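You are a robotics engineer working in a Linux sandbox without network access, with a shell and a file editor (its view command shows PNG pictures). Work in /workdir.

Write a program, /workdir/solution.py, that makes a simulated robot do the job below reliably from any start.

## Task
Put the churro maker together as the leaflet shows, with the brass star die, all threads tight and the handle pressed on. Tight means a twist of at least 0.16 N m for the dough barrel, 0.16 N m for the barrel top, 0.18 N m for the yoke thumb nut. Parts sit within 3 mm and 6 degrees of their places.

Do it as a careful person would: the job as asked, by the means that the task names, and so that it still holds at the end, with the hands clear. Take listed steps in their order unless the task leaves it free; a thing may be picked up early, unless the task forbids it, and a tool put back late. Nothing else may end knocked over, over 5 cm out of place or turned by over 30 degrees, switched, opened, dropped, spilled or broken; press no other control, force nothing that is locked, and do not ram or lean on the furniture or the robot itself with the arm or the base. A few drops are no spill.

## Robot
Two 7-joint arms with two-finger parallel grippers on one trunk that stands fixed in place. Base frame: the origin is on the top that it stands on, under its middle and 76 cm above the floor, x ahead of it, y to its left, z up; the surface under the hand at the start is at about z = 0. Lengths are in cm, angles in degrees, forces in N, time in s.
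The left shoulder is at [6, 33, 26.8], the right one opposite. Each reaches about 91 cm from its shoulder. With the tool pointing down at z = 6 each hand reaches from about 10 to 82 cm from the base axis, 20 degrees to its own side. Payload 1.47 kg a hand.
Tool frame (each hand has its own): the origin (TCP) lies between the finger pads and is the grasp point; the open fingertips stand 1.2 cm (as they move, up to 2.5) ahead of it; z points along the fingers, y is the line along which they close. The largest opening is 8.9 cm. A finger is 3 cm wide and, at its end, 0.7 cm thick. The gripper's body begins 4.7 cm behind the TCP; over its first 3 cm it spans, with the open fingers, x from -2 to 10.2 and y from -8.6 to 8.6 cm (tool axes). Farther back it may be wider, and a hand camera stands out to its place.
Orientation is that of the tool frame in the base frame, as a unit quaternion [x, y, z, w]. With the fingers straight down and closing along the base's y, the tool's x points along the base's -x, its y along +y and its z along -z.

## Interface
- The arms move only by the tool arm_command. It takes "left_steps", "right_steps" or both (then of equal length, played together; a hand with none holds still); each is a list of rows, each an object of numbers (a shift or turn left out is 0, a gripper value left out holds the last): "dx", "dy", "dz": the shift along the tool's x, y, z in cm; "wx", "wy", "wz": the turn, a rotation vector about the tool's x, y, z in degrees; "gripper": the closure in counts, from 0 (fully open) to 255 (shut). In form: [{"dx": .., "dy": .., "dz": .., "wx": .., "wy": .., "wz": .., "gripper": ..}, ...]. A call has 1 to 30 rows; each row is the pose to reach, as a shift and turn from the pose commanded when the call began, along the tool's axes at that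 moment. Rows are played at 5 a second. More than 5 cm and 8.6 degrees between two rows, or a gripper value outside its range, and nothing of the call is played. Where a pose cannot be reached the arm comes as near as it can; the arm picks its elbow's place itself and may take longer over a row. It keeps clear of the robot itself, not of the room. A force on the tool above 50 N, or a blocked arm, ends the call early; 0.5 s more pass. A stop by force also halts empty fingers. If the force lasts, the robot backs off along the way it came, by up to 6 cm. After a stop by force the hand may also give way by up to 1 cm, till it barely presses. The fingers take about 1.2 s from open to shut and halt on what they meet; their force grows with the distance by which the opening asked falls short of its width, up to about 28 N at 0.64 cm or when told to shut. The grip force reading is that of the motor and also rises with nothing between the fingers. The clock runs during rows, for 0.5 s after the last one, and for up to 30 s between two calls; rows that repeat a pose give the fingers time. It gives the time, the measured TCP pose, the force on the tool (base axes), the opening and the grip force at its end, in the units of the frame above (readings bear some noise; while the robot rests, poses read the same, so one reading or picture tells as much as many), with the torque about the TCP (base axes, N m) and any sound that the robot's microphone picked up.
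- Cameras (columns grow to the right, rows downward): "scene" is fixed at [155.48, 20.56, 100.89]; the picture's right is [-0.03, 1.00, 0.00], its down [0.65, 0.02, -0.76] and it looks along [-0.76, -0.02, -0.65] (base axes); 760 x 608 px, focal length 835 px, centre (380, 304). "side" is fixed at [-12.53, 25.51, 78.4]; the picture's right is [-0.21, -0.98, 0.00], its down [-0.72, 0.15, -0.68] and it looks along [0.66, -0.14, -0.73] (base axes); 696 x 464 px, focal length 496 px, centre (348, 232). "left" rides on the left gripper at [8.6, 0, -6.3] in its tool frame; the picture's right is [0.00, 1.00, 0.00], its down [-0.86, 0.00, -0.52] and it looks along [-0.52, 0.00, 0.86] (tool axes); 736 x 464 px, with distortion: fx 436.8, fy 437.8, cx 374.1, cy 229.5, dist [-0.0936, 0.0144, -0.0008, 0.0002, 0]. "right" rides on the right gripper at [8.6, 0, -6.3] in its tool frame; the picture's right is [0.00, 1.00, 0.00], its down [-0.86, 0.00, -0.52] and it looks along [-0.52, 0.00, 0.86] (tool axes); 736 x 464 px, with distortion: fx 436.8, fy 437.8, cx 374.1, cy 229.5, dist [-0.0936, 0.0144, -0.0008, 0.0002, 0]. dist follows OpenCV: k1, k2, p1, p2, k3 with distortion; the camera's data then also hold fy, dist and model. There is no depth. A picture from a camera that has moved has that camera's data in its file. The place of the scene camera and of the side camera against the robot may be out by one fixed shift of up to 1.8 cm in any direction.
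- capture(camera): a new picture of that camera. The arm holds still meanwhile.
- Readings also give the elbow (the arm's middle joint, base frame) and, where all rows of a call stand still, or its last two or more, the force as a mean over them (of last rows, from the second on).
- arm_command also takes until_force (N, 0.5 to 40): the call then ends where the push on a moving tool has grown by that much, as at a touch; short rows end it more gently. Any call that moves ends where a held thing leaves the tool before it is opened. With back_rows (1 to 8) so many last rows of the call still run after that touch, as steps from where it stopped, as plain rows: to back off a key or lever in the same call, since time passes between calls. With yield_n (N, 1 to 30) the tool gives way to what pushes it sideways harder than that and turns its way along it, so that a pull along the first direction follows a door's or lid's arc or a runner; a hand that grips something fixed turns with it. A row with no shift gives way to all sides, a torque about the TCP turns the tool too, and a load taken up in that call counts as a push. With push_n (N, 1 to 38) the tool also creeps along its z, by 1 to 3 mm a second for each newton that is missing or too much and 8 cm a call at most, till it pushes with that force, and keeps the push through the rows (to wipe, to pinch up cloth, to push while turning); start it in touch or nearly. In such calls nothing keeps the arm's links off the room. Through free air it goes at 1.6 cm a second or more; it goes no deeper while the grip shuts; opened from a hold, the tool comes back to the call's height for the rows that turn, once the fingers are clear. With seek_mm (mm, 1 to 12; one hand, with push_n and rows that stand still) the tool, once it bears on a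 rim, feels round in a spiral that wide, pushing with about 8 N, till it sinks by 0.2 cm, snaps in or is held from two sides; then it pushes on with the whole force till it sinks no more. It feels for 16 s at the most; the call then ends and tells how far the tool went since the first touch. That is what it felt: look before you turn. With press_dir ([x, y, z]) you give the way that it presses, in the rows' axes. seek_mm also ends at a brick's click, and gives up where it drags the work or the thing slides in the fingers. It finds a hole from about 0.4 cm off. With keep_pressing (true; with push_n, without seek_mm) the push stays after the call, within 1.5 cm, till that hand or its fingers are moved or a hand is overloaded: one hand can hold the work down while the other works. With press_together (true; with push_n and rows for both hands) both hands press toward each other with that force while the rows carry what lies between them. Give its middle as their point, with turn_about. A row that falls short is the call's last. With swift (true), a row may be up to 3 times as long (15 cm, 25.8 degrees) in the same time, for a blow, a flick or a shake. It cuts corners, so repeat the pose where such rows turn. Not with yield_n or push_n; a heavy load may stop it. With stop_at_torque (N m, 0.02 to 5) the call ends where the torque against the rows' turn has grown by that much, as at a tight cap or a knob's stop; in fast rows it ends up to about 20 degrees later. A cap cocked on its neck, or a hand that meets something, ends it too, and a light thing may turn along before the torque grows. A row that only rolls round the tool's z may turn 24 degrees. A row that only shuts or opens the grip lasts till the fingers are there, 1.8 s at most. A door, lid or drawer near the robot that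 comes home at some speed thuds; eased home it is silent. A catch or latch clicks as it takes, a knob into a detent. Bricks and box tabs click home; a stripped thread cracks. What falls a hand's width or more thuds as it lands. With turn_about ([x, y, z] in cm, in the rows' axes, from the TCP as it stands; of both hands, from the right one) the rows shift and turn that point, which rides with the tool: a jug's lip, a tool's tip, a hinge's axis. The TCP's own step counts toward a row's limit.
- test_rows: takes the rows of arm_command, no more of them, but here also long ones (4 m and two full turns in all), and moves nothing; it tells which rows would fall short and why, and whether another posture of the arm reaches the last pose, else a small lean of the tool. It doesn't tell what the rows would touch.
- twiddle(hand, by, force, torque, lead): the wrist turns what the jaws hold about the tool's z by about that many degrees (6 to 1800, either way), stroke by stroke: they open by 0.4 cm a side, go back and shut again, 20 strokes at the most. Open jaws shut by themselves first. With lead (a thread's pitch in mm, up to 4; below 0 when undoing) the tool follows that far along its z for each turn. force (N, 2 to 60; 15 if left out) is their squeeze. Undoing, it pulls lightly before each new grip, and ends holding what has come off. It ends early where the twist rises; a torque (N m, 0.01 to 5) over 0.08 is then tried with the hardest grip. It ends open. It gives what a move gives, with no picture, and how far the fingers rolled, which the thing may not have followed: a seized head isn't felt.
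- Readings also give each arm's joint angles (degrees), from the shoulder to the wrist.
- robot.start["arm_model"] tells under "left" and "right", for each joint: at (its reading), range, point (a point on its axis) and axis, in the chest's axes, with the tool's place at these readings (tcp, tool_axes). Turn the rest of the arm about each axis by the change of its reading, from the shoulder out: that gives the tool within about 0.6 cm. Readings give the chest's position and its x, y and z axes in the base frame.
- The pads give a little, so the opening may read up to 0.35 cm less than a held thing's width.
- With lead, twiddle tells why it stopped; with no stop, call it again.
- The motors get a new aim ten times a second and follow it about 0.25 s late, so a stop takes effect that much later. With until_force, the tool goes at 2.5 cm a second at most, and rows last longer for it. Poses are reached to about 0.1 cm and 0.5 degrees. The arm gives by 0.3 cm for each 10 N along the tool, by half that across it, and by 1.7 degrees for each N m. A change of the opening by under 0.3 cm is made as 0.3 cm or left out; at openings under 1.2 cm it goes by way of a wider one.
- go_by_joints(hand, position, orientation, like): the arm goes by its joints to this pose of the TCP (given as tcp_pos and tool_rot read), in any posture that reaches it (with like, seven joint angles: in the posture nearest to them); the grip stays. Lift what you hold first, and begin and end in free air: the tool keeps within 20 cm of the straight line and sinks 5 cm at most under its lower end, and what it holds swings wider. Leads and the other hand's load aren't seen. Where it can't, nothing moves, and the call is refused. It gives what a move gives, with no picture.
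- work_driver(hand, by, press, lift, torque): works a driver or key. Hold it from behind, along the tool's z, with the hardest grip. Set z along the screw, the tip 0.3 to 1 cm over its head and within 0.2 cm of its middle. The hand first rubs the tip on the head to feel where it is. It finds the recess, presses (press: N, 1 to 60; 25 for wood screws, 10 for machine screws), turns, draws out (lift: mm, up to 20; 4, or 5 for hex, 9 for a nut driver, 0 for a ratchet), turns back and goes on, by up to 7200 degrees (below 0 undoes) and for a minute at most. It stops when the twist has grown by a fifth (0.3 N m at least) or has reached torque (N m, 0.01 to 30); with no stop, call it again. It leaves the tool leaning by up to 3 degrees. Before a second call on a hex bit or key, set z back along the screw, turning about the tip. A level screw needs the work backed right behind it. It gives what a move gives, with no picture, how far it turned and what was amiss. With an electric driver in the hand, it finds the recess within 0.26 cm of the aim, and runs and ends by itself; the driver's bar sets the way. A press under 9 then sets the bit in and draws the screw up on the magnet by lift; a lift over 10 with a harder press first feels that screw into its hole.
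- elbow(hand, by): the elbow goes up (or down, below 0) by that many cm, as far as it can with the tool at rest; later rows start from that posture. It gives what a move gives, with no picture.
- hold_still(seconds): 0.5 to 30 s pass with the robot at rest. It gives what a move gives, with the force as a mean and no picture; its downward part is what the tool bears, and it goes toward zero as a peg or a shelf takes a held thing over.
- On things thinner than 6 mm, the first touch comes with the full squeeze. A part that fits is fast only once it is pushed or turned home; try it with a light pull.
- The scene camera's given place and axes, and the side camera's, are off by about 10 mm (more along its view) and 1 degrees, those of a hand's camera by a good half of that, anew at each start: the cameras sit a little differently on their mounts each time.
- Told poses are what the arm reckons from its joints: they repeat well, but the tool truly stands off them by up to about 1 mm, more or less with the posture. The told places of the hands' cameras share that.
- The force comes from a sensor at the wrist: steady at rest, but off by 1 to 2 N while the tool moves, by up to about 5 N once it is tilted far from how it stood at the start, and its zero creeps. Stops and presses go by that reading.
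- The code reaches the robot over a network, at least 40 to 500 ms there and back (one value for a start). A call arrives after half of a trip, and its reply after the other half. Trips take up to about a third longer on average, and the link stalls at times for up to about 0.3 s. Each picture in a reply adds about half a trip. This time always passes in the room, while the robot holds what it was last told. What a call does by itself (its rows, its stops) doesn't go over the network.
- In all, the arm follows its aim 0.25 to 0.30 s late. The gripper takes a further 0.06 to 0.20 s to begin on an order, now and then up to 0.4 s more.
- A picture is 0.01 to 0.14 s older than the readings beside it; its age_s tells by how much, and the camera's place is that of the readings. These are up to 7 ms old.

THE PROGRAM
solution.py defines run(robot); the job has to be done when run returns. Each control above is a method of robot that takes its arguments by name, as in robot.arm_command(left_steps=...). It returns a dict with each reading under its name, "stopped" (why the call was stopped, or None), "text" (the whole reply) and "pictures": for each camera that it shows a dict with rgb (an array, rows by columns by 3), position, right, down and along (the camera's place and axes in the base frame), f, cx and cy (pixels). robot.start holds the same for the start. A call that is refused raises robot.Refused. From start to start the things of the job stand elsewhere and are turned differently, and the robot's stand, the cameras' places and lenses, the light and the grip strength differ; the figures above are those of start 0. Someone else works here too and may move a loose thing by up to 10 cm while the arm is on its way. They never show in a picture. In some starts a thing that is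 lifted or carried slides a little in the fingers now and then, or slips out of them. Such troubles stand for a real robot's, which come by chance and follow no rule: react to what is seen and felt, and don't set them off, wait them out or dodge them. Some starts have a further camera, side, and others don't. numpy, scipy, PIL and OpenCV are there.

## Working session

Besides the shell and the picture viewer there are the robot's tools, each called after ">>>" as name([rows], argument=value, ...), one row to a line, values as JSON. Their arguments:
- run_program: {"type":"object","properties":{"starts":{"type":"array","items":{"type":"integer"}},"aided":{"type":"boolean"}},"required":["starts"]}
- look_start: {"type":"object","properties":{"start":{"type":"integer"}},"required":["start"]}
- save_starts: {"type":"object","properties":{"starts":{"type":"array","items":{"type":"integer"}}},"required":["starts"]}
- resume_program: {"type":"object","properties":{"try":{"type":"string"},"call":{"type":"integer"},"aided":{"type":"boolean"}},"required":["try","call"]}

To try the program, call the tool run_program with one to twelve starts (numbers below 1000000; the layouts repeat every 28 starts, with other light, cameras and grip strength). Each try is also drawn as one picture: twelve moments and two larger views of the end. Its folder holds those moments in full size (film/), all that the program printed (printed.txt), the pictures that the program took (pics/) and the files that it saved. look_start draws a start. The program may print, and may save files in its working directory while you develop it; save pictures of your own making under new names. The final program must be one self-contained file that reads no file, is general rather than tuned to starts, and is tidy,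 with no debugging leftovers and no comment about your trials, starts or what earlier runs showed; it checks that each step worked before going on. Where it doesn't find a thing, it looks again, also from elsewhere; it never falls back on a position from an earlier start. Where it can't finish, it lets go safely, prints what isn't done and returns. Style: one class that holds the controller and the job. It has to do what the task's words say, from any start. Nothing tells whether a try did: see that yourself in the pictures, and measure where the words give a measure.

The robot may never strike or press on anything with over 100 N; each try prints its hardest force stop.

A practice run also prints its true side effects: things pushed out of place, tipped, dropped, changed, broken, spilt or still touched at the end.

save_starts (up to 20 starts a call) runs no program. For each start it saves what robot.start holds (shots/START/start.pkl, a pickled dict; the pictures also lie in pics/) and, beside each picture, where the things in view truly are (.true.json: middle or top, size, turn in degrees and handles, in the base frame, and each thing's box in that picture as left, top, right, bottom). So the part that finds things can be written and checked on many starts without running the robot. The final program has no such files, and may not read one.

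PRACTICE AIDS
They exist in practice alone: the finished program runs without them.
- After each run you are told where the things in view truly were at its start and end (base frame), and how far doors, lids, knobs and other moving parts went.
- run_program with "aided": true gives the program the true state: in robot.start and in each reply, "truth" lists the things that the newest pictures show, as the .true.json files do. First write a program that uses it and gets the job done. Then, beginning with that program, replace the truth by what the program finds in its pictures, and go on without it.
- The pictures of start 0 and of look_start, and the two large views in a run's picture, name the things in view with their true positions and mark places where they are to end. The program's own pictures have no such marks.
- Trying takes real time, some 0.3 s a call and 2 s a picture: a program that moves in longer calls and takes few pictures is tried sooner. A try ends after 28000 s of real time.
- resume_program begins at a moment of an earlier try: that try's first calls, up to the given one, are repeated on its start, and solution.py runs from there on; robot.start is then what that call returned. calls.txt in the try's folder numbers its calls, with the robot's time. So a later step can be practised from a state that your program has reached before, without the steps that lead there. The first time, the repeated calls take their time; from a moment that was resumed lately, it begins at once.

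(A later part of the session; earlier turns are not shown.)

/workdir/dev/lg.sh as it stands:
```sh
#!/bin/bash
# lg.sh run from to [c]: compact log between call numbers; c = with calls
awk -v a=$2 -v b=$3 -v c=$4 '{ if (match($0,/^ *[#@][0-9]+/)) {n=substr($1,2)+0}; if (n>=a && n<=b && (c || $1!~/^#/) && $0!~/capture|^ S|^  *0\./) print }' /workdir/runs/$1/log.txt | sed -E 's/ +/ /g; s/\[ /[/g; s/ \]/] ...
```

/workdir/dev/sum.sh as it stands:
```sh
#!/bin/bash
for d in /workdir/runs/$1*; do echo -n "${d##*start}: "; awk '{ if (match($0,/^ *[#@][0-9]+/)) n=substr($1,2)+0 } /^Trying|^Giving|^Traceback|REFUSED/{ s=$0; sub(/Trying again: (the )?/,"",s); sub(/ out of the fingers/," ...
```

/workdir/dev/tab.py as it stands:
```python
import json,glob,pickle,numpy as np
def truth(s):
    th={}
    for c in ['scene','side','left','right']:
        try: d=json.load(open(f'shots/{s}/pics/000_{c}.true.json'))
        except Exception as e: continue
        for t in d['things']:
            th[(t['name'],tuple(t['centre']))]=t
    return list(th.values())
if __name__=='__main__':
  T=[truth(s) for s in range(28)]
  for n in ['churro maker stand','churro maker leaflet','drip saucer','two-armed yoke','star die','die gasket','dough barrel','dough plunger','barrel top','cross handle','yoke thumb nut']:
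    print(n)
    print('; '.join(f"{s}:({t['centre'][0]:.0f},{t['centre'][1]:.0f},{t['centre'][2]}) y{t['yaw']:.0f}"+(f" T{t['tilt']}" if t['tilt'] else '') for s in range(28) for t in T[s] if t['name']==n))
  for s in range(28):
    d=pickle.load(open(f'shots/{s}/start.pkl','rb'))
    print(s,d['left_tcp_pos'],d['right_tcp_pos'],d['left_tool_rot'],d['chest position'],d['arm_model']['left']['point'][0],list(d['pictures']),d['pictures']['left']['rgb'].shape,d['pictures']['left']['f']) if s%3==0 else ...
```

>>> run_program(starts=[352,380,408,334,362,325,326,328,329,330,331,332], aided=true)

```text
start 352: the program ran to its end; ended at 1509 s after 858 calls; force stops 0; side effects: none; picture: runs/029_start352/film.png
truly, at the start (base frame, cm): churro maker stand middle [54.9, 0.3, 4.4], turned 58.0 degrees; drip saucer middle [36.9, -12.1, 1.7], turned 48.0 degrees; two-armed yoke middle [24.3, -25.7, 0.9], turned -43.0 degrees; star die middle [35.5, -23.5, 2.5], turned 38.0 degrees; die gasket middle [30.1, -19.5, 1.9], turned 48.0 degrees; dough plunger middle [86.5, 32.7, 1.1], turned -10.0 degrees; yoke thumb nut middle [81.6, 12.1, 1.1], turned -129.0 degrees; yoke thumb nut middle [71.4, 41.7, 1.1], turned -1.0 degrees; dough barrel middle [57.1, 28.9, 3.6], turned 31.0 degrees; barrel top middle [74.0, 12.6, 2.0], turned 40.0 degrees; cross handle middle [67.9, 18.6, 2.0], turned -109.0 degrees; plain die middle [44.3, -18.8, 2.6], turned 48.0 degrees; churro maker leaflet middle [31.5, 33.4, 13.3], turned 45.0 degrees; churro die board middle [32.8, -15.1, 1.2], turned 48.0 degrees
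truly, at the end (base frame, cm): churro maker stand middle [54.8, 0.4, 4.4], turned 58.0 degrees; drip saucer middle [54.9, 0.4, 2.6], turned 165.0 degrees; two-armed yoke middle [54.8, 0.3, 7.5], turned 58.0 degrees; star die middle [54.9, 0.3, 7.7], turned 20.0 degrees; die gasket middle [54.9, 0.3, 9.2], turned 100.0 degrees; dough plunger middle [54.8, 0.3, 16.8], turned 167.0 degrees; yoke thumb nut middle [51.5, -4.9, 8.7], turned 81.0 degrees; yoke thumb nut middle [58.1, 5.6, 8.7], turned 113.0 degrees; dough barrel middle [54.8, 0.3, 13.2], turned 25.0 degrees; barrel top middle [54.8, 0.3, 18.8], turned 171.0 degrees; cross handle middle [54.8, 0.3, 24.0], turned -123.0 degrees; churro maker leaflet middle [31.6, 33.3, 13.3], turned 46.0 degrees
Trying again: the fingers didn't get the barrel.
END sim 1509 real 2273 cpu 199 calls 858

start 380: the program ran to its end; ended at 1935 s after 886 calls; force stops 0; side effects: none; picture: runs/029_start380/film.png
truly, at the start (base frame, cm): churro maker stand middle [54.9, 0.3, 4.4], turned 58.0 degrees; drip saucer middle [36.9, -12.1, 1.7], turned 48.0 degrees; two-armed yoke middle [24.3, -25.7, 0.9], turned -43.0 degrees; star die middle [35.5, -23.5, 2.5], turned 38.0 degrees; die gasket middle [30.1, -19.5, 1.9], turned 48.0 degrees; dough plunger middle [86.5, 32.7, 1.1], turned -10.0 degrees; yoke thumb nut middle [81.6, 12.1, 1.1], turned -129.0 degrees; yoke thumb nut middle [71.4, 41.7, 1.1], turned -1.0 degrees; dough barrel middle [57.1, 28.9, 3.6], turned 31.0 degrees; barrel top middle [74.0, 12.6, 2.0], turned 40.0 degrees; cross handle middle [67.9, 18.6, 2.0], turned -109.0 degrees; churro maker leaflet middle [31.5, 33.4, 13.3], turned 45.0 degrees; plain die middle [44.3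, -18.8, 2.6], turned 48.0 degrees; churro die board middle [32.8, -15.1, 1.2], turned 48.0 degrees; churro barrel board middle [67.8, 23.3, 0.7], turned 48.0 degrees
truly, at the end (base frame, cm): churro maker stand middle [54.9, 0.3, 4.4], turned 58.0 degrees; drip saucer middle [54.9, 0.2, 2.6], turned -164.0 degrees; two-armed yoke middle [54.9, 0.3, 7.5], turned 58.0 degrees; star die middle [54.9, 0.2, 7.7], turned 79.0 degrees; die gasket middle [54.9, 0.2, 9.2], turned 101.0 degrees; dough plunger middle [54.9, 0.2, 16.8], turned 174.0 degrees; yoke thumb nut middle [51.6, -4.9, 8.7], turned 103.0 degrees; yoke thumb nut middle [58.2, 5.5, 8.7], turned -137.0 degrees; dough barrel middle [54.9, 0.3, 13.2], turned 16.0 degrees; barrel top middle [54.9, 0.3, 18.8], turned -121.0 degrees; cross handle middle [54.9, 0.2, 24.0], turned -122.0 degrees; churro maker leaflet middle [31.6, 33.3, 13.3], turned 46.0 degrees
Trying again: the fingers didn't get the thumb nut.
END sim 1935 real 2764 cpu 206 calls 886

start 408: the program ran to its end; ended at 1720 s after 929 calls; force stops 0; side effects: none; picture: runs/029_start408/film.png
truly, at the start (base frame, cm): churro maker stand middle [54.9, 0.3, 4.4], turned 58.0 degrees; drip saucer middle [36.9, -12.1, 1.7], turned 48.0 degrees; two-armed yoke middle [24.3, -25.7, 0.9], turned -43.0 degrees; star die middle [35.5, -23.5, 2.5], turned 38.0 degrees; die gasket middle [30.1, -19.5, 1.9], turned 48.0 degrees; dough plunger middle [86.5, 32.7, 1.1], turned -10.0 degrees; yoke thumb nut middle [81.6, 12.1, 1.1], turned -129.0 degrees; yoke thumb nut middle [71.4, 41.7, 1.1], turned -1.0 degrees; dough barrel middle [57.1, 28.9, 3.6], turned 31.0 degrees; barrel top middle [74.0, 12.6, 2.0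], turned 40.0 degrees; cross handle middle [67.9, 18.6, 2.0], turned -109.0 degrees; churro maker leaflet middle [31.4, 33.4, 13.3], turned 45.0 degrees; plain die middle [44.3, -18.8, 2.6], turned 48.0 degrees; churro die board middle [32.8, -15.1, 1.2], turned 48.0 degrees
truly, at the end (base frame, cm): churro maker stand middle [54.9, 0.3, 4.4], turned 58.0 degrees; drip saucer middle [54.9, 0.2, 2.6], turned -28.0 degrees; two-armed yoke middle [54.9, 0.2, 7.5], turned 58.0 degrees; star die middle [54.9, 0.2, 7.7], turned 21.0 degrees; die gasket middle [54.9, 0.2, 9.2], turned 101.0 degrees; dough plunger middle [54.9, 0.1, 16.8], turned -52.0 degrees; yoke thumb nut middle [51.5, -5.0, 8.7], turned 179.0 degrees; yoke thumb nut middle [58.2, 5.5, 8.7], turned -133.0 degrees; dough barrel middle [54.9, 0.2, 13.2], turned 19.0 degrees; barrel top middle [54.9, 0.2, 18.8], turned 32.0 degrees; cross handle middle [54.9, 0.1, 24.0], turned -124.0 degrees; churro maker leaflet middle [31.7, 33.3, 13.3], turned 46.0 degrees
Trying again: the gasket has turned in the fingers.
END sim 1719 real 2555 cpu 205 calls 929

start 334: the program ran to its end; ended at 1602 s after 744 calls; force stops 0; side effects: none; picture: runs/029_start334/film.png
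truly, at the start (base frame, cm): churro maker stand middle [49.9, 7.4, 4.4], turned 59.0 degrees; drip saucer middle [41.1, -13.4, 1.7], turned 57.0 degrees; two-armed yoke middle [23.8, -16.8, 1.8], turned -97.0 degrees; star die middle [48.3, -27.2, 2.5], turned 0.0 degrees; die gasket middle [35.6, -21.8, 1.9], turned 57.0 degrees; dough plunger middle [69.6, 43.6, 7.3], turned 119.0 degrees; yoke thumb nut middle [73.8, 11.4, 2.0], turned 44.0 degrees; yoke thumb nut middle [79.1, 17.9, 2.0], turned -164.0 degrees; dough barrel middle [52.4, 30.3, 3.5], turned 125.0 degrees; barrel top middle [69.2, 23.8, 2.0], turned 145.0 degrees; cross handle middle [65.6, 36.2, 2.0], turned -54.0 degrees; churro maker leaflet middle [26.5, 32.4, 13.3], turned 58.0 degrees; plain die middle [49.5, -18.9, 2.6], turned 57.0 degrees; churro die board middle [37.5, -17.1, 1.2], turned 57.0 degrees
truly, at the end (base frame, cm): churro maker stand middle [49.9, 7.4, 4.4], turned 59.0 degrees; drip saucer middle [50.0, 7.4, 2.6], turned 41.0 degrees; two-armed yoke middle [50.0, 7.4, 7.5], turned -122.0 degrees; star die middle [50.1, 7.4, 7.7], turned 20.0 degrees; die gasket middle [50.0, 7.4, 9.2], turned 43.0 degrees; dough plunger middle [50.0, 7.4, 16.8], turned 42.0 degrees; yoke thumb nut middle [46.7, 2.1, 8.7], turned 23.0 degrees; yoke thumb nut middle [53.2, 12.7, 8.7], turned 177.0 degrees; dough barrel middle [50.0, 7.4, 13.2], turned 66.0 degrees; barrel top middle [50.0, 7.4, 18.9], turned -85.0 degrees; cross handle middle [50.0, 7.4, 24.0], turned 59.0 degrees; churro maker leaflet middle [26.5, 32.4, 13.3], turned 58.0 degrees
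Trying again: the barrel slipped out of the fingers.
END sim 1602 real 2251 cpu 148 calls 744

start 362: the program ran to its end; ended at 1411 s after 655 calls; force stops 0; side effects: none; picture: runs/029_start362/film.png
truly, at the start (base frame, cm): churro maker stand middle [49.9, 7.4, 4.4], turned 59.0 degrees; drip saucer middle [41.1, -13.4, 1.7], turned 57.0 degrees; two-armed yoke middle [23.8, -16.8, 1.8], turned -97.0 degrees; star die middle [48.3, -27.2, 2.5], turned 0.0 degrees; die gasket middle [35.6, -21.8, 1.9], turned 57.0 degrees; dough plunger middle [69.6, 43.6, 7.3], turned 119.0 degrees; yoke thumb nut middle [73.8, 11.4, 2.0], turned 44.0 degrees; yoke thumb nut middle [79.1, 17.9, 2.0], turned -164.0 degrees; dough barrel middle [52.4, 30.3, 3.5], turned 125.0 degrees; barrel top middle [69.2, 23.8, 2.0], turned 145.0 degrees; cross handle middle [65.6, 36.2, 2.0], turned -54.0 degrees; churro maker leaflet middle [26.5, 32.4, 13.3], turned 58.0 degrees; plain die middle [49.5, -18.9, 2.6], turned 57.0 degrees; churro die board middle [37.5, -17.1, 1.2], turned 57.0 degrees; churro barrel board middle [65.8, 26.6, 0.7], turned 57.0 degrees
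truly, at the end (base frame, cm): churro maker stand middle [50.0, 7.4, 4.4], turned 58.0 degrees; drip saucer middle [50.0, 7.3, 2.6], turned 176.0 degrees; two-armed yoke middle [50.0, 7.5, 7.5], turned -122.0 degrees; star die middle [50.0, 7.5, 7.7], turned 28.0 degrees; die gasket middle [50.0, 7.5, 9.2], turned 86.0 degrees; dough plunger middle [50.0, 7.5, 16.8], turned 43.0 degrees; yoke thumb nut middle [46.7, 2.1, 8.7], turned 29.0 degrees; yoke thumb nut middle [53.2, 12.7, 8.7], turned -161.0 degrees; dough barrel middle [50.0, 7.5, 13.2], turned -127.0 degrees; barrel top middle [50.0, 7.5, 18.8], turned -101.0 degrees; cross handle middle [50.0, 7.5, 24.0], turned -121.0 degrees; churro maker leaflet middle [26.5, 32.4, 13.3], turned 58.0 degrees
END sim 1411 real 2071 cpu 115 calls 655

start 325: the program ran to its end; ended at 1334 s after 722 calls; force stops 0; side effects: none; picture: runs/029_start325/film.png
truly, at the start (base frame, cm): churro maker stand middle [51.4, 12.1, 4.4], turned 35.0 degrees; drip saucer middle [34.4, 3.5, 1.7], turned 39.0 degrees; two-armed yoke middle [20.4, 5.7, 1.8], turned -130.0 degrees; star die middle [33.8, -13.7, 2.5], turned -142.0 degrees; die gasket middle [26.6, -2.7, 1.9], turned 39.0 degrees; dough plunger middle [65.4, 32.6, 8.2], turned 133.0 degrees; yoke thumb nut middle [73.7, 19.6, 2.0], turned 107.0 degrees; yoke thumb nut middle [75.1, 48.4, 1.2], turned 126.0 degrees; dough barrel middle [79.1, 34.8, 3.5], turned 42.0 degrees; barrel top middle [82.8, 26.6, 2.0], turned 59.0 degrees; cross handle middle [76.1, 41.4, 2.0], turned -156.0 degrees; plain die middle [40.7, -4.3, 2.6], turned 39.0 degrees; churro maker leaflet middle [35.4, 48.9, 13.3], turned 40.0 degrees; churro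 die board middle [29.9, 1.2, 1.2], turned 39.0 degrees
truly, at the end (base frame, cm): churro maker stand middle [51.3, 12.1, 4.4], turned 35.0 degrees; drip saucer middle [51.4, 12.1, 2.6], turned -123.0 degrees; two-armed yoke middle [51.3, 12.1, 7.5], turned 34.0 degrees; star die middle [51.3, 12.1, 7.7], turned -45.0 degrees; die gasket middle [51.3, 12.1, 9.2], turned 73.0 degrees; dough plunger middle [51.4, 12.1, 16.8], turned -57.0 degrees; yoke thumb nut middle [46.3, 8.6, 8.7], turned -93.0 degrees; yoke thumb nut middle [56.4, 15.7, 8.7], turned 155.0 degrees; dough barrel middle [51.3, 12.1, 13.2], turned 123.0 degrees; barrel top middle [51.3, 12.1, 18.8], turned 42.0 degrees; cross handle middle [51.4, 12.1, 24.0], turned -146.0 degrees; churro maker leaflet middle [35.4, 48.9, 13.3], turned 40.0 degrees
Trying again: the handle slipped out of the fingers.
END sim 1334 real 2039 cpu 177 calls 722

start 326: the program ran to its end; ended at 1114 s after 586 calls; force stops 0; side effects: none; picture: runs/029_start326/film.png
truly, at the start (base frame, cm): churro maker stand middle [49.6, 20.1, 4.4], turned 44.0 degrees; drip saucer middle [32.6, 7.4, 1.7], turned 46.0 degrees; two-armed yoke middle [16.9, 14.7, 1.8], turned 118.0 degrees; star die middle [37.1, -10.2, 2.5], turned 66.0 degrees; die gasket middle [25.7, 0.2, 1.9], turned 46.0 degrees; dough plunger middle [70.7, 56.1, 7.3], turned -114.0 degrees; yoke thumb nut middle [61.7, 31.3, 2.0], turned 32.0 degrees; yoke thumb nut middle [75.8, 36.1, 2.0], turned -30.0 degrees; dough barrel middle [80.2, 44.1, 3.1], turned 54.0 degrees; barrel top middle [54.3, 48.5, 2.0], turned -82.0 degrees; cross handle middle [67.0, 48.6, 2.0], turned 126.0 degrees; churro maker leaflet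 middle [30.0, 52.0, 13.3], turned 46.0 degrees; plain die middle [39.9, 0.5, 2.6], turned 46.0 degrees; churro die board middle [28.5, 4.5, 1.2], turned 46.0 degrees; churro barrel board middle [64.5, 42.0, 0.7], turned 46.0 degrees
truly, at the end (base frame, cm): churro maker stand middle [49.6, 20.1, 4.4], turned 44.0 degrees; drip saucer middle [49.6, 20.1, 2.6], turned -61.0 degrees; two-armed yoke middle [49.6, 20.1, 7.5], turned -136.0 degrees; star die middle [49.6, 20.0, 7.7], turned 123.0 degrees; die gasket middle [49.6, 20.0, 9.2], turned 85.0 degrees; dough plunger middle [49.6, 20.1, 16.8], turned -143.0 degrees; yoke thumb nut middle [45.1, 15.8, 8.7], turned -76.0 degrees; yoke thumb nut middle [54.1, 24.4, 8.7], turned 153.0 degrees; dough barrel middle [49.6, 20.1, 13.2], turned 5.0 degrees; barrel top middle [49.6, 20.1, 18.8], turned -110.0 degrees; cross handle middle [49.6, 20.1, 24.0], turned 44.0 degrees; churro maker leaflet middle [30.0, 52.0, 13.3], turned 46.0 degrees
END sim 1114 real 1723 cpu 90 calls 586

start 328: the program ran to its end; ended at 1283 s after 669 calls; force stops 1, the hardest at 68 N; side effects: none; picture: runs/029_start328/film.png
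truly, at the start (base frame, cm): churro maker stand middle [49.0, 25.9, 4.4], turned 54.0 degrees; drip saucer middle [35.9, 8.1, 1.7], turned 48.0 degrees; two-armed yoke middle [17.7, 12.1, 1.8], turned -152.0 degrees; star die middle [27.1, -8.6, 1.6], turned -172.0 degrees; die gasket middle [29.2, 0.7, 1.9], turned 48.0 degrees; dough plunger middle [71.5, 35.7, 8.2], turned -123.0 degrees; yoke thumb nut middle [73.5, 30.3, 2.0], turned 146.0 degrees; yoke thumb nut middle [68.2, 59.8, 1.1], turned 176.0 degrees; dough barrel middle [56.4, 47.0, 6.4], turned 48.0 degrees; barrel top middle [66.7, 41.1, 2.0], turned -38.0 degrees; cross handle middle [79.1, 49.2, 1.6], turned -15.0 degrees; churro maker leaflet middle [28.2, 54.4, 13.3], turned 42.0 degrees; plain die middle [43.3, 1.4, 2.6], turned 48.0 degrees; churro die board middle [31.8, 5.1, 1.2], turned 48.0 degrees; churro barrel board middle [66.8, 43.6, 0.7], turned 48.0 degrees
truly, at the end (base frame, cm): churro maker stand middle [49.1, 26.0, 4.4], turned 54.0 degrees; drip saucer middle [49.1, 26.0, 2.6], turned 138.0 degrees; two-armed yoke middle [49.1, 26.0, 7.5], turned -127.0 degrees; star die middle [49.1, 26.0, 7.7], turned -15.0 degrees; die gasket middle [49.1, 25.9, 9.2], turned -174.0 degrees; dough plunger middle [49.2, 26.1, 16.8], turned -175.0 degrees; yoke thumb nut middle [45.4, 21.0, 8.7], turned -23.0 degrees; yoke thumb nut middle [52.7, 30.9, 8.7], turned 53.0 degrees; dough barrel middle [49.1, 26.0, 13.2], turned -38.0 degrees; barrel top middle [49.1, 26.0, 18.9], turned -145.0 degrees; cross handle middle [49.2, 26.1, 24.0], turned 54.0 degrees; churro maker leaflet middle [28.2, 54.4, 13.3], turned 42.0 degrees
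Trying again: the handle slipped out of the fingers.
END sim 1282 real 1848 cpu 99 calls 669

start 329: the program ran to its end; ended at 1965 s after 859 calls; force stops 0; side effects: none; picture: runs/029_start329/film.png
truly, at the start (base frame, cm): churro maker stand middle [45.2, 32.5, 4.4], turned 64.0 degrees; drip saucer middle [34.5, 13.2, 1.7], turned 54.0 degrees; two-armed yoke middle [20.5, 0.7, 0.9], turned -35.0 degrees; star die middle [17.5, 19.5, 2.5], turned 19.0 degrees; die gasket middle [28.6, 5.2, 1.9], turned 54.0 degrees; dough plunger middle [59.8, 63.6, 8.2], turned 59.0 degrees; yoke thumb nut middle [72.8, 37.8, 1.1], turned 106.0 degrees; yoke thumb nut middle [78.6, 44.2, 1.2], turned 55.0 degrees; dough barrel middle [47.1, 56.8, 3.6], turned 175.0 degrees; barrel top middle [78.1, 55.5, 1.5], turned -165.0 degrees; cross handle middle [63.8, 52.6, 2.0], turned -98.0 degrees; churro maker leaflet middle [24.9, 57.1, 13.3], turned 57.0 degrees; plain die middle [42.6, 7.3, 2.6], turned 54.0 degrees; churro barrel board middle [61.5, 51.7, 0.7], turned 54.0 degrees; churro die board middle [30.8, 9.8, 1.2], turned 54.0 degrees
truly, at the end (base frame, cm): churro maker stand middle [45.1, 32.6, 4.4], turned 65.0 degrees; drip saucer middle [45.1, 32.6, 2.6], turned -122.0 degrees; two-armed yoke middle [45.1, 32.6, 7.5], turned -116.0 degrees; star die middle [45.2, 32.6, 7.7], turned 65.0 degrees; die gasket middle [45.2, 32.6, 9.3], turned 107.0 degrees; dough plunger middle [45.0, 32.6, 16.8], turned -27.0 degrees; yoke thumb nut middle [42.5, 27.0, 8.7], turned 30.0 degrees; yoke thumb nut middle [47.8, 38.2, 8.7], turned 169.0 degrees; dough barrel middle [45.1, 32.6, 13.2], turned -51.0 degrees; barrel top middle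 [51.9, 55.1, 2.0], turned -151.0 degrees; cross handle middle [63.8, 52.6, 2.0], turned -98.0 degrees; churro maker leaflet middle [24.9, 57.1, 13.3], turned 57.0 degrees
truly, parts that move: capper bell slides from 0 (shut) to 20 (open) mm: -0 at the start, -0 to -0 on the way, -0 at the end
Giving up: the barrel top didn't get into its place. Not fitted: barrel top, handle.
END sim 1965 real 2763 cpu 357 calls 859

start 330: the program ran to its end; ended at 1288 s after 701 calls; force stops 0; side effects: none; picture: runs/029_start330/film.png
truly, at the start (base frame, cm): churro maker stand middle [49.3, -9.6, 4.4], turned 95.0 degrees; drip saucer middle [44.8, -28.4, 1.7], turned 79.0 degrees; two-armed yoke middle [35.5, -31.7, 1.8], turned 79.0 degrees; star die middle [25.2, -27.4, 1.6], turned 62.0 degrees; die gasket middle [42.9, -38.2, 1.9], turned 79.0 degrees; dough plunger middle [54.8, 21.1, 8.2], turned -162.0 degrees; yoke thumb nut middle [39.8, 32.6, 1.1], turned 148.0 degrees; yoke thumb nut middle [59.5, 12.0, 2.0], turned 173.0 degrees; dough barrel middle [43.2, 16.4, 3.6], turned 4.0 degrees; barrel top middle [61.3, 27.6, 1.7], turned 72.0 degrees; cross handle middle [69.9, 13.5, 1.7], turned -91.0 degrees; churro die board middle [42.9, -33.1, 1.2], turned 79.0 degrees; plain die middle [54.6, -30.3, 2.6], turned 79.0 degrees; churro barrel board middle [52.9, 17.9, 0.7], turned 79.0 degrees; churro maker leaflet middle [18.2, 7.0, 13.3], turned 78.0 degrees
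truly, at the end (base frame, cm): churro maker stand middle [49.3, -9.6, 4.4], turned 95.0 degrees; drip saucer middle [49.3, -9.6, 2.6], turned 98.0 degrees; two-armed yoke middle [49.3, -9.6, 7.5], turned 95.0 degrees; star die middle [49.3, -9.7, 7.7], turned -47.0 degrees; die gasket middle [49.3, -9.7, 9.2], turned 111.0 degrees; dough plunger middle [49.3, -9.6, 16.8], turned -9.0 degrees; yoke thumb nut middle [48.7, -3.4, 8.7], turned 23.0 degrees; yoke thumb nut middle [49.8, -15.7, 8.7], turned 108.0 degrees; dough barrel middle [49.3, -9.6, 13.2], turned 1.0 degrees; barrel top middle [49.3, -9.6, 18.9], turned -21.0 degrees; cross handle middle [49.3, -9.6, 24.0], turned -87.0 degrees; crown capper middle [5.9, -81.4, 18.5], turned 169.0 degrees; churro maker leaflet middle [18.2, 7.0, 13.3], turned 78.0 degrees; unsealed sauce bottle middle [-10.4, -60.4, 10.7], turned 169.0 degrees
Trying again: the fingers met something on the way to the yoke.
END sim 1288 real 1886 cpu 128 calls 701

start 331: the program ran to its end; ended at 1254 s after 665 calls; force stops 0; side effects: none; picture: runs/029_start331/film.png
truly, at the start (base frame, cm): churro maker stand middle [49.7, 31.6, 4.4], turned 70.0 degrees; drip saucer middle [35.4, 18.9, 1.7], turned 53.0 degrees; two-armed yoke middle [20.1, 18.4, 1.8], turned -142.0 degrees; star die middle [40.2, 4.4, 2.5], turned -9.0 degrees; die gasket middle [29.4, 10.9, 1.9], turned 53.0 degrees; dough plunger middle [61.5, 76.1, 7.3], turned -121.0 degrees; yoke thumb nut middle [69.1, 44.5, 2.0], turned 77.0 degrees; yoke thumb nut middle [73.8, 47.8, 2.0], turned 95.0 degrees; dough barrel middle [52.5, 64.6, 3.8], turned 13.0 degrees; barrel top middle [65.4, 51.8, 2.0], turned 106.0 degrees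; cross handle middle [79.3, 64.7, 1.1], turned 101.0 degrees; churro maker leaflet middle [24.9, 64.7, 13.3], turned 46.0 degrees; plain die middle [43.4, 12.9, 2.6], turned 53.0 degrees; churro die board middle [31.6, 15.5, 1.2], turned 53.0 degrees
truly, at the end (base frame, cm): churro maker stand middle [49.7, 31.6, 4.4], turned 69.0 degrees; drip saucer middle [49.7, 31.5, 2.6], turned 93.0 degrees; two-armed yoke middle [49.8, 31.6, 7.5], turned -111.0 degrees; star die middle [49.7, 31.6, 7.7], turned 31.0 degrees; die gasket middle [49.7, 31.6, 9.2], turned 83.0 degrees; dough plunger middle [49.7, 31.6, 16.8], turned -173.0 degrees; yoke thumb nut middle [47.5, 25.8, 8.7], turned 131.0 degrees; yoke thumb nut middle [51.8, 37.4, 8.7], turned -155.0 degrees; dough barrel middle [49.8, 31.6, 13.2], turned -151.0 degrees; barrel top middle [49.8, 31.6, 18.9], turned -174.0 degrees; cross handle middle [49.7, 31.6, 24.0], turned -110.0 degrees; plain die middle [43.4, 12.9, 2.6], turned 53.0 degrees; churro die board middle [31.6, 15.5, 1.2], turned 53.0 degrees
Trying again: the handle slipped out of the fingers.
END sim 1254 real 1848 cpu 133 calls 665

start 332: the program ran to its end; ended at 1535 s after 667 calls; force stops 0; side effects: none; picture: runs/029_start332/film.png
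truly, at the start (base frame, cm): churro maker stand middle [51.3, 31.1, 4.4], turned 64.0 degrees; drip saucer middle [35.5, 15.0, 1.7], turned 56.0 degrees; two-armed yoke middle [19.2, 8.3, 1.8], turned -153.0 degrees; star die middle [31.2, -2.7, 1.6], turned -153.0 degrees; die gasket middle [29.8, 6.8, 1.9], turned 56.0 degrees; dough plunger middle [64.4, 77.0, 1.0], turned -17.0 degrees; yoke thumb nut middle [59.9, 43.6, 2.0], turned -138.0 degrees; yoke thumb nut middle [70.0, 62.7, 1.1], turned -61.0 degrees; dough barrel middle [48.4, 58.4, 3.6], turned -98.0 degrees; barrel top middle [61.2, 52.9, 2.0], turned 128.0 degrees; cross handle middle [67.5, 56.7, 2.0], turned 146.0 degrees; plain die middle [43.7, 9.4, 2.6], turned 56.0 degrees; churro die board middle [31.8, 11.5, 1.2], turned 56.0 degrees; churro maker leaflet middle [24.0, 58.5, 13.3], turned 50.0 degrees
truly, at the end (base frame, cm): churro maker stand middle [51.3, 31.0, 4.4], turned 64.0 degrees; drip saucer middle [51.3, 31.0, 2.6], turned 0.0 degrees; two-armed yoke middle [51.3, 31.1, 7.5], turned -116.0 degrees; star die middle [51.2, 31.1, 7.7], turned 141.0 degrees; die gasket middle [51.2, 31.0, 9.2], turned 97.0 degrees; dough plunger middle [51.3, 31.1, 16.8], turned 109.0 degrees; yoke thumb nut middle [48.6, 25.5, 8.7], turned -158.0 degrees; yoke thumb nut middle [54.0, 36.6, 8.7], turned -86.0 degrees; dough barrel middle [51.3, 31.1, 13.2], turned 19.0 degrees; barrel top middle [51.3, 31.1, 18.9], turned -99.0 degrees; cross handle middle [51.3, 31.1, 24.0], turned -116.0 degrees; churro maker leaflet middle [24.0, 58.5, 13.3], turned 50.0 degrees; plain die middle [43.7, 9.4, 2.6], turned 56.0 degrees
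END sim 1535 real 2223 cpu 143 calls 667
```

```bash
cd /workdir && cp -r src dev/src_029 && dev/sum.sh 029
```

```text
325: 117 fingers didn't get the thumb nut. 222 down 243 down 377 gasket slipped. 454 down 475 down (659 thud) 659 handle slipped. (675 thud) + (712 snap) 714 press 
326: 372 down (576 snap) 578 press 
328: 91 yoke slipped. 330 fingers didn't get the gasket. 345 gasket slipped. + 610 down 623 handle slipped. (659 snap) 661 press 
329: 88 fingers didn't get the yoke. 109 down 122 yoke isn't where it was. 265 down 286 down 473 down 597 down (611 thud) 611 barrel top slipped. 647 down 668 down 689 down 710 down 731 down 752 down 773 down 794 down 815 down 836 down 857 down 857 Giving up: the barrel top didn't get into its place.  
330: 91 fingers met something on the way to the yoke. 349 down 467 down 656 down (691 snap) 693 press 
331: 385 down 406 down 415 barrel isn't where it was. 605 down 619 handle slipped. (655 snap) 657 press 
332: 396 down 484 down 505 down (656 snap) 659 press 
334: 238   #238 REFUSED go_by_joints it found no way there; nothing m 337 star die slipped. 384 fingers didn't get the gasket. 403 gasket has turned in the fingers. 454 down 474 barrel slipped. 482 LOST 711   #711 REFUSED go_by_joints it found no way there; nothing m (734 snap) 736 press 
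352: 110 down 175   #175 REFUSED go_by_joints it found no way there; nothing m 183 down 319   #319 REFUSED go_by_joints it found no way there; nothing m 520   #520 REFUSED go_by_joints it found no way there; nothing m 528 down 540 fingers didn't get the barrel. 651   #651 REFUSED go_by_joints it found no way there; nothing m 660 down 681 down 737 down (848 snap) 850 press 
362: 233   #233 REFUSED go_by_joints it found no way there; nothing m 425 down (645 snap) 647 press 
380: 113 down 177   #177 REFUSED go_by_joints it found no way there; nothing m 185 down 303 fingers didn't get the thumb nut. 338   #338 REFUSED go_by_joints it found no way there; nothing m 341   #341 REFUSED go_by_joints it found no way there; nothing m 348 down 558   #558 REFUSED go_by_joints it found no way there; nothing m 566 down 676   #676 REFUSED go_by_joints it found no way there; nothing m 685 down 706 down 762 down (876 snap) 878 press 
408: 115 down 188   #188 REFUSED go_by_joints it found no way there; nothing m 196 down 325   #325 REFUSED go_by_joints it found no way there; nothing m 490 gasket has turned in the fingers. 498 down 583   #583 REFUSED go_by_joints it found no way there; nothing m 591 down 698   #698 REFUSED go_by_joints it found no way there; nothing m 707 down 728 down 808 down (919 snap) 921 press 
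```

```bash
cd /workdir && grep -n -i "force\|block" runs/029_start328/log.txt | cut -c1-200 | head; grep -n "in place" runs/029_start329/log.txt | tail -2
```

```text
686:The barrel is in place.
731:The plunger is in place.
```

```bash
cd /workdir && dev/lg.sh 029_start329 575 735; echo; grep -n "stopped\|N on\|overload" runs/029_start328/log.txt | awk '{print}' | grep -v "push\|torque" | cut -c1-170 | awk -F'F\\[' '{split($2,a,"]"); split(a[1],b,","); if (b[1]*b[1]+b[2]*b[2]+b[3]*b[3]>0) print}' | sed -E 's/ q\[[^]]*\]//' | sed -E 's/.*(stopped.*)/\1/' | sed -E 's/[0-9]+//g' | sort | uniq -c
```

```text
@576 inspect: =.56 plunger rel[-.05 .12 9.57] err[.1 .05 .07] [.76 .06 .1 .04 .16 .58 .56]
@576 plan: left cost2.64 lean30/20 g[-.12 .03 2.82] [63.23 32.65 .]
@583 inspect: =.84 barrel top tilt9.0 err[.07 -. .16] ttilt9 [.66 .84 .84 .61]
@583 plan: left cost2.69 lean30/21 g[-.12 .03 2.82] [63.23 32.65 .]
@593 held: [-1.36 .02 2.55] ax[28.63 .19] barrel top tilt.4 err[.02 -.05 .] [.67]
@597 put_down: [.67]
@597 plan: left cost.13 lean0/0 g[. -. 2.35] seat
@604 inspect: =.84 barrel top err[.07 .03 .09] [.66 .84 .84 .61]
@604 plan: left cost.12 lean0/0 g[. -. 2.35] seat
Trying again: the barrel top slipped out of the fingers.
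@619 inspect: =.81 barrel top tilt178.9 err[.11 -.04 .08] ttilt180 [.63 .81 .59]
@626 inspect: =.56 plunger rel[-.06 .13 9.52] err[.09 .06 .02] [.75 .16 .13 .04 .1 .55 .56 .83]
@626 plan: left cost11.96 lean135/44 g[.32 -1.18 -.42] [54.78 51.2 3.7]
@633 inspect: =.83 barrel top tilt179.2 err[.11 -.04 .08] ttilt180 [.64 .83 .62]
@633 plan: left cost12.00 lean135/44 g[.32 -1.18 -.42] [54.78 51.2 3.7]
@643 held: [.55 -.03 1.18] ax[-40.45 -.27] barrel top tilt90.3 err[.07 -.06 .11] ttilt91 [.79]
@647 put_down: [.79]
@647 plan: left cost4.75 lean45/45 g[.18 -.68 2.78] [34.73 13.15 .9]
@654 inspect: =.79 barrel top tilt178.6 err[.07 . .06] ttilt180 [.62 .79 .67]
@654 plan: left cost11.90 lean150/29 g[.75 -.43 -.69] [54.78 51.2 3.7]
@664 held: [-.32 .02 1.] ax[28.67 .37] barrel top tilt90.2 err[.15 -.08 .14] ttilt91 [.6]
@668 put_down: [.6]
@668 plan: left cost4.75 lean45/45 g[.61 -.35 2.78] [34.73 13.15 .9]
@675 inspect: =.83 barrel top tilt178.8 err[.05 -.02 .03] ttilt180 [.64 .83 .68]
@675 plan: left cost11.93 lean150/29 g[.75 -.43 -.69] [54.78 51.2 3.7]
@685 held: [-.42 -.08 1.06] ax[28.29 .36] barrel top tilt90.7 err[-.01 -.06 .12] ttilt91 [.65]
@689 put_down: [.65]
@689 plan: left cost4.75 lean45/45 g[.61 -.35 2.78] [34.73 13.15 .9]
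@696 inspect: =.82 barrel top tilt178.5 err[.08 .04 .07] ttilt180 [.65 .82 .68]
@696 plan: left cost12.04 lean150/29 g[.22 -.83 -.69] [54.78 51.2 3.7]
@706 held: [-.54 -.07 1.04] ax[27.63 1.16] barrel top tilt90.9 err[.07 -.06 -.02] ttilt91 [.69]
@710 put_down: [.69]
@710 plan: left cost4.77 lean45/45 g[.18 -.68 2.78] [34.73 13.15 .9]
@717 inspect: =.80 barrel top tilt178.7 err[.08 . .02] ttilt180 [.63 .8 .68]
@717 plan: left cost12.03 lean150/29 g[.75 -.43 -.69] [53.28 51.2 3.7]
@727 held: [-.42 -. 1.06] ax[28.16 .58] barrel top tilt91.0 err[.07 . .03] ttilt91 [.69]
@731 put_down: [.69]
@731 plan: left cost4.83 lean45/45 g[.61 -.35 2.78] [34.73 13.15 .9]

     15 stopped in row  (left hand): t
      9 stopped in row  (left hand): th
```

```bash
cd /workdir && sed -n 1,60p dev/u.py | cut -c1-220
```

```text
import os,sys; os.chdir('/workdir'); sys.path.insert(0,'/workdir/dev')
os.environ.setdefault('OMP_NUM_THREADS','1'); os.environ.setdefault('OPENBLAS_NUM_THREADS','1')
import glob
_src=''.join(open(f).read() for f in sorted(glob.glob('src/[a-z]_*.py')))
if not os.path.exists('dev/sol.py') or open('dev/sol.py').read()!=_src: open('dev/sol.py','w').write(_src)
import sol; from sol import *
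import pickle,json,time
from tab import truth; from mont import mont
cv2.setNumThreads(1)
np.set_printoptions(precision=2,suppress=True,linewidth=190)
def start(s): return pickle.load(open(f'shots/{s}/start.pkl','rb'))
def bgr(v): return np.ascontiguousarray((v.image[...,::-1]>>8).astype(np.uint8))
def dots(im,uv,c=(0,255,0),r=14):
    for a in uv: cv2.circle(im,(int(a[0]*16),int(a[1]*16)),r,c,-1,cv2.LINE_AA,4)
    return im
def zoom(v,solid,pose,text='',screens=(),W=400,pad=12):
    uv=trace(solid,pose,v,screens).pixels; al=project(v,apply(pose,solid.cloud)).clip(0,v.size)
    c=(al.min(0)+al.max(0))/2; S=W/2/((al.max(0)-al.min(0)).max()/2+pad)
    im=cv2.warpAffine(bgr(v),np.array([[S,0,W/2-S*c[0]],[0,S,W/2-S*c[1]]]),(W,W),flags=cv2.INTER_CUBIC)
    dots(im,(uv-c)*S+W/2); cv2.putText(im,text,(3,16),0,.55,(0,0,0),3); cv2.putText(im,text,(3,16),0,.55,(0,255,255)); return im
TN={'stand':'churro maker stand','leaflet':'churro maker leaflet','plain die':'plain die','drip saucer':'drip saucer','yoke':'two-armed yoke','thumb nut':'yoke thumb nut','star die':'star die','gasket':'die gasket','barr
def near_truth(T,name,pose):
    c=apply(pose,KINDS[name].solid.centre); L=[t for t in T if t['name'].endswith(TN[name])]
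    if not L: return None,np.full(3,np.nan)
    t=min(L,key=lambda t:norm(c-t['centre'])); return t,c-t['centre']
def records(run):
    L=[]
    for f in sorted(glob.glob(f'runs/{run}/rec*.pkl')): L+=pickle.load(open(f,'rb'))
    return L
def unpack(o): return dict(o,pictures={k:dict(p,rgb=cv2.imdecode(p['rgb'],1)) for k,p in o['pictures'].items()})
def tool_of(o,h):
    T=shift(o[h+'_tcp_pos']); T[:3,:3]=Rotation.from_quat(o[h+'_tool_rot']).as_matrix(); return T
def load(run,mounts=None,only=None):
    mounts={h:np.eye(4) for h in HANDS} if mounts is None else mounts; V=[]; T={}
    for n,(name,k,o) in enumerate(records(run)):
        if isinstance(o,str): continue
        if 'left_tcp_pos' in o: st=o
        for t in o.get('truth') or []: T[(t['name'],tuple(t['centre']))]=t
        if name=='capture' and (only is None or n in only):
            h=k['camera']; p=unpack(o)['pictures'][h]
            v=make_view(p,mounts[h],[(finger_solid(st[h+'_opening']),tool_of(st,h))]) if h in HANDS else make_view(p)
            v.hand=h; v.n=n; v.truth=o.get('truth'); v.state=st; V.append(v)
    return V,list(T.values()),mounts
def label(im,t): cv2.putText(im,t,(3,22),0,.8,(0,0,0),4); cv2.putText(im,t,(3,22),0,.8,(0,255,0),2); return im
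def true_pose(t,name):
    s=KINDS[name].solid
    return shift(np.array(t['centre'])-t['size'][2]/2*Z)@turn(t['yaw']*Z)
def tiles(ims,cols,out='v/a.png'):
    while len(ims)%cols: ims.append(np.zeros_like(ims[0]))
    cv2.imwrite(out,np.vstack([np.hstack(ims[i:i+cols]) for i in range(0,len(ims),cols)]))
def events(run,what=None,upto=10**9,frm=0):
    """(state, views since the previous state) for each traced event; things as Records, solids list"""
    V=[];n=0;E=[]
    for f in sorted(glob.glob(f'runs/{run}/rec*.pkl')):
      for name,k,o in pickle.load(open(f,'rb')):
        if name=='state':
            if (what is None or k['what'] in what) and k['n']>=frm:
                e=Record(**k); e.things=[Record(**dict(t,kind=KINDS[t['kind']])) for t in k['things']]; e.raw=[x for x in V[-8:]]; e.fix=[(HOLDERS[i][0],p) for i,p in k['fixtures']]; e.st=st; E.append(e)
            continue
        n+=k.get('n0',0) if name=='start' else 1
```

```bash
cd /workdir && cat src/b_things.py; grep -n "def rests" -A8 src/*.py; grep -n "def rest_pose" -A12 src/*.py; grep -n "def fallen" -A14 src/*.py
```

```text
# ---------------------------------------------------------------- the things

STUD_X = 6.2
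BOARD_TOP = 0.9
FLOORS = (BOARD_TOP, 0.0, 1.6)    # parts lie on a board, on the table or on a board's pedestal
STAND_FLOORS = (1.9, 7.6)    # its plate and the yoke
LOOSE = [2, 2, 0.7, 12, 12, 20]    # how far a fit may stray: shifts along, then turns about x, y, z
LEVEL = [2, 2, 0.03, 0.1, 0.1, 10]

STAND = make_solid(
    [tube(3.03, 3.34, 1.8, 2.05, BLUE)]
    + [t for x in (-STUD_X, STUD_X) for t in (tube(0, 0.7, 1.8, 6.6, BLUE, x), tube(0, 0.3, 6.6, 8.6, STEEL, x))],
    [box((-9.42, 9.42), (-6.92, 6.92), (0.08, 1.72), BLUE)], step=0.4)
SAUCER = make_solid([tube(0, 2.9, 0, 0.3, WHITE), tube(2.72, 2.9, 0.3, 1.6, WHITE)])
YOKE = make_solid(
    [tube(1.23, 2.9, 0, 1.0, STEEL), tube(2.3, 2.5, 1.0, 1.8, STEEL)]
    + [tube(0, 0.35, -0.03, 1.03, DARK, x) for x in (-STUD_X, STUD_X)],
    [box(x, (-1.4, 1.4), (0, 1.0), STEEL) for x in ((-7.6, -2.4), (2.4, 7.6))],
    nudges=[turn(a * Z) for a in (-7, -3.5, 3.5, 7)])
NUT = make_solid([tube(0.3, 0.68, 0, 1.1, BRASS), tube(0.3, 1.27, 1.1, 2.2, BRASS)], step=0.15)
STAR_DIE, PLAIN_DIE = (
    make_solid([tube(0.5, 0.8, 0, 1.55, colour), tube(0.5, 2.2, 1.55, 2.83, colour),
                tube(0.5, 1.58, 2.83, 3.15, colour)], step=0.25) for colour in (BRASS, WHITE))
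GASKET = make_solid([tube(1.65, 2.2, 0, 0.45, RED)], step=0.25)
BARREL = make_solid([tube(2.55, 2.86, 0, 1.6, STEEL), tube(2.0, 2.86, 1.6, 2.3, STEEL),
                     tube(2.0, 2.33, 2.3, 11, STEEL)])
PLUNGER = make_solid([tube(0, 1.93, 0, 1.45, WHITE), tube(0, 0.58, 1.45, 13.35, STEEL),
                      tube(0, 0.38, 13.35, 14.55, STEEL)], step=0.25)
TOP = make_solid([tube(2.4, 2.8, 0, 1.1, BLUE), tube(0.65, 2.8, 1.1, 1.6, BLUE),
                  tube(0.65, 1.08, 1.6, 2.22, BLUE)], step=0.25)
HANDLE = make_solid(boxes=[box((-5.5, 5.5), (-1.07, 1.07), (0, 1.8), ORANGE),
                           box((-5.5, 5.5), (-0.6, 0.6), (1.0, 2.22), ORANGE)],
                    nudges=[shift(x * X) for x in (-1.2, -0.6, 0.6, 1.2)])
BOARD = make_solid(boxes=[box((-10, 10), (-16.5, 16.5), (0, BOARD_TOP), WOOD)], step=1.0)
BOARD_HULL = make_solid(boxes=[box((-10.25, 10.25), (-16.75, 16.75), (0, BOARD_TOP), WOOD)], step=5)
LEAFLET_PLAN = make_solid(boxes=[box((10.3, 19.6), (1.2, 7.7), (0, 0.08), BLUE)], step=0.5)    # its blue picture
LEAFLET = make_solid(boxes=[box((-21, 21), (0, 29.7), (-0.2, 0), WHITE), *LEAFLET_PLAN.boxes], step=1.0)
LEAFLET_AND_PROP = make_solid(boxes=[box((-21.7, 21.7), (low, high), (-depth, 0.8), WHITE)
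                                     for low, high, depth in ((-1, 29.8, 2), (2, 24, 7), (5, 16, 15))], step=5)
# The boards' holders: the solid, its place from a board's middle (to any side) and what may cover it.
HOLDERS = [(make_solid([tube(1.2, 1.85, 0, 1.5, WOOD)]), (5, 11), ("star die", "plain die")),
           (make_solid([tube(2.1, 2.5, 0, 0.5, WOOD)]), (5, 11), ("plunger",)),
           (make_solid([tube(0, 1.8, 0, 0.7, WOOD)]), (5, 1), ("gasket",))]


def rests(*groups):
    """Turns in which a thing may lie: each group is a tilt, a range of headings and their step."""
    return [turn(a * Z) @ turn(tilt) for tilt, span, step in groups for a in range(0, span, step)]


def make_kind(name, solid, colour, spot, size, usual, unusual=(), floors=FLOORS, slack=LOOSE, hull=None):
    """A kind of thing; it shows a patch of the colour, size cm in radius, about the point spot."""
    return Record(name=name, solid=solid, colour=colour, spot=np.array(spot, float), size=size, floors=floors,
                  usual=rests(*usual), unusual=rests(*unusual), slack=slack, hull=hull or solid)


UPRIGHT, UPTURNED, ON_EDGE = (0 * X, 1, 1), (180 * X, 1, 1), (90 * Y, 360, 20)
KINDS = {kind.name: kind for kind in [
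    make_kind("stand", STAND, BLUE, 1.7 * Z, 7.0, [(0 * X, 180, 10)], floors=[0.08], slack=LEVEL),
    make_kind("board", BOARD, WOOD, BOARD_TOP * Z, 10.0, [(0 * X, 180, 6)], floors=[0.0], slack=LEVEL,
              hull=BOARD_HULL),
    make_kind("leaflet", LEAFLET, BLUE, [15, 4.5, 0], 4.0, [(60 * X, 360, 5)], [(-43 * X, 360, 5)],
              floors=[0.5], slack=LEVEL, hull=LEAFLET_AND_PROP),
    make_kind("gasket", GASKET, RED, 0.4 * Z, 2.6, [UPRIGHT], [(25 * Y, 360, 45)]),
    make_kind("barrel top", TOP, BLUE, 1.5 * Z, 2.8, [UPRIGHT, (15 * Y, 360, 60), UPTURNED], [ON_EDGE]),
    make_kind("drip saucer", SAUCER, WHITE, 0.8 * Z, 2.9, [UPRIGHT], [UPTURNED, (20 * Y, 360, 45), ON_EDGE]),
    make_kind("star die", STAR_DIE, BRASS, 2.4 * Z, 2.2, [UPRIGHT, (48 * Y, 360, 20)], [UPTURNED, ON_EDGE]),
    make_kind("plain die", PLAIN_DIE, WHITE, 2.7 * Z, 2.2, [UPRIGHT], [(48 * Y, 360, 30)]),
    make_kind("handle", HANDLE, ORANGE, 1.8 * Z, 2.0, [(0 * X, 180, 6)],
              [(90 * X, 360, 8), (180 * X, 180, 8), ON_EDGE]),
    make_kind("thumb nut", NUT, BRASS, 1.7 * Z, 1.3, [UPRIGHT, (62 * Y, 360, 30), (90 * Y, 360, 30), UPTURNED]),
    make_kind("plunger", PLUNGER, WHITE, 1.2 * Z, 1.9, [UPRIGHT, (98 * Y, 360, 6)]),
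    make_kind("yoke", YOKE, STEEL, 1.0 * Z, 2.9, [(0 * X, 180, 6)], [(180 * X, 180, 6), (75 * X, 360, 10)]),
    make_kind("barrel", BARREL, STEEL, 5.0 * Z, 3.0, [UPRIGHT, (93 * Y, 360, 10)], [UPTURNED]),
]}


def band(width, bottom, top, x=0.0, is_round=True, roll=0, y=0.0, margin=0.2):
    """A place to grip a part: the fingers close across a line, a margin inside their pads' edges.

    The line stands upright in the part, unless it is rolled about the part's x.
    """
    return Record(width=width, bottom=bottom, top=top, is_round=is_round, margin=margin,
                  pose=shift([x, y, (bottom + top) / 2]) @ turn(roll * X))


BANDS = {
    "drip saucer": [band(5.8, 0, 1.6)],
    "yoke": [band(5.8, 0, 1.0)] + [band(2.8, 0, 1.0, x, False) for x in (-4.7, 4.7)],
    "thumb nut": [band(2.55, 1.1, 2.2)],
    "star die": [band(4.4, 1.55, 2.8)],
    "gasket": [band(0.65, -0.15, 0.45, y=1.88, margin=0)],    # its wall, between the fingertips' corners
    "barrel": [band(4.7, 8, 11), band(4.7, 5, 8)],
    "plunger": [band(1.2, 10.2, 12.8), band(1.2, 6.5, 9.5), band(1.2, 3, 6)],
    "barrel top": [band(5.6, 0, 1.6)],
    "handle": [band(2.2, bottom, bottom + 1.8, x, False, roll)
               for bottom, roll in ((0, 0), (0.2, 90)) for x in (0, -3, 3)],
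}


def make_step(name, mate, seat, inside, rim, hover, x=0.0, pitch=0.0, tight=0.0, is_round=True):
    """A step of the leaflet.

    The heights are those of the part's bottom: seat when it is home, rest before it is screwed, inside when
    it has surely gone onto its mate, rim when it has just entered, hover when it is clear even if it slides.
    """
    return Record(name=name, mate=mate, seat=seat, inside=inside, rim=rim, hover=hover, x=x, pitch=pitch,
                  tight=tight, is_round=is_round, rest=seat + (THREAD_LENGTH if pitch else 0))


THREAD_LENGTH = 0.6
STEPS = [
    make_step("drip saucer", "stand", 1.8, 2.0, 2.0, 3.8),
    make_step("yoke", "stand", 6.6, 7.2, 8.3, 9.9, is_round=False),
    make_step("thumb nut", "stand", 7.6, 8.42, 8.42, 9.7, -STUD_X, pitch=0.1, tight=0.18),
    make_step("thumb nut", "stand", 7.6, 8.42, 8.42, 9.7, STUD_X, pitch=0.1, tight=0.18),
    make_step("star die", "yoke", 6.15, 6.7, 8.0, 9.3),
    make_step("gasket", "star die", 9.05, 9.7, 9.7, 10.7),
    make_step("barrel", "yoke", 7.7, 8.6, 9.0, 12.0, pitch=0.2, tight=0.16),
    make_step("plunger", "barrel", 9.55, 10.5, 18.4, 21.0),
    make_step("barrel top", "plunger", 17.7, 18.55, 23.7, 25.5, pitch=0.2, tight=0.16),
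    make_step("handle", "plunger", 23.0, 23.6, 23.7, 25.5, is_round=False),
]
src/b_things.py:47:def rests(*groups):
src/b_things.py-48-    """Turns in which a thing may lie: each group is a tilt, a range of headings and their step."""
src/b_things.py-49-    return [turn(a * Z) @ turn(tilt) for tilt, span, step in groups for a in range(0, span, step)]
src/b_things.py-50-
src/b_things.py-51-
src/b_things.py-52-def make_kind(name, solid, colour, spot, size, usual, unusual=(), floors=FLOORS, slack=LOOSE, hull=None):
src/b_things.py-53-    """A kind of thing; it shows a patch of the colour, size cm in radius, about the point spot."""
src/b_things.py-54-    return Record(name=name, solid=solid, colour=colour, spot=np.array(spot, float), size=size, floors=floors,
src/b_things.py-55-                  usual=rests(*usual), unusual=rests(*unusual), slack=slack, hull=hull or solid)
src/e_find.py:19:def rest_pose(solid, rest, ground):
src/e_find.py-20-    """The pose, turned by rest, in which the solid lies on the point ground with its centre above it."""
src/e_find.py-21-    centre = apply(rest, solid.centre)
src/e_find.py-22-    return shift(ground - [centre[0], centre[1], apply(rest, solid.cloud)[:, 2].min()]) @ rest
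src/e_find.py-23-
src/e_find.py-24-
src/e_find.py-25-def best_views(views, point, radius, count, screens=()):
src/e_find.py-26-    """The views that show the surroundings of a point whole, large and from above."""
src/e_find.py-27-    around = point + radius * np.array([0 * X, X, -X, Y, -Y])
src/e_find.py-28-    worth = []
src/e_find.py-29-    for view in views:
src/e_find.py-30-        sight = eye_of(view)[:3, 3] - point
src/e_find.py-31-        shown = sees(view, around).mean() ** 2 * sees(view, around[:1] + Z, screens)[0]
src/e_find.py:62:def fallen(solid, pose, others):
src/e_find.py-63-    """The pose in which a solid that sinks straight down first meets something."""
src/e_find.py-64-    poses = np.array([shift(-depth * Z) @ pose for depth in np.arange(0, 50, 0.15)])
src/e_find.py-65-    return poses[np.argmax(clearance(apply(poses, solid.filling), 0.0, others) < -0.02)]
src/e_find.py-66-
src/e_find.py-67-
src/e_find.py-68-def search(kind, views, middle, span, screens=(), turns=None, tries=20, wanted=1, blur=1.0):
src/e_find.py-69-    """Poses in which the views may show a thing of this kind, with their scores, the best first."""
src/e_find.py-70-    solid, found = kind.solid, []
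src/e_find.py-71-    for place in likely_places(kind, views, middle, span):
src/e_find.py-72-        taken = [(solid, pose) for sureness, pose in found if sureness > SURE]
src/e_find.py-73-        if len(taken) >= wanted or not tries:
src/e_find.py-74-            break
src/e_find.py-75-        chosen = best_views(views, place, solid.radius, 4, screens)
src/e_find.py-76-        if not chosen or clearance(place[None, None], 0.0, taken)[0] < 0.3 * kind.size:
```

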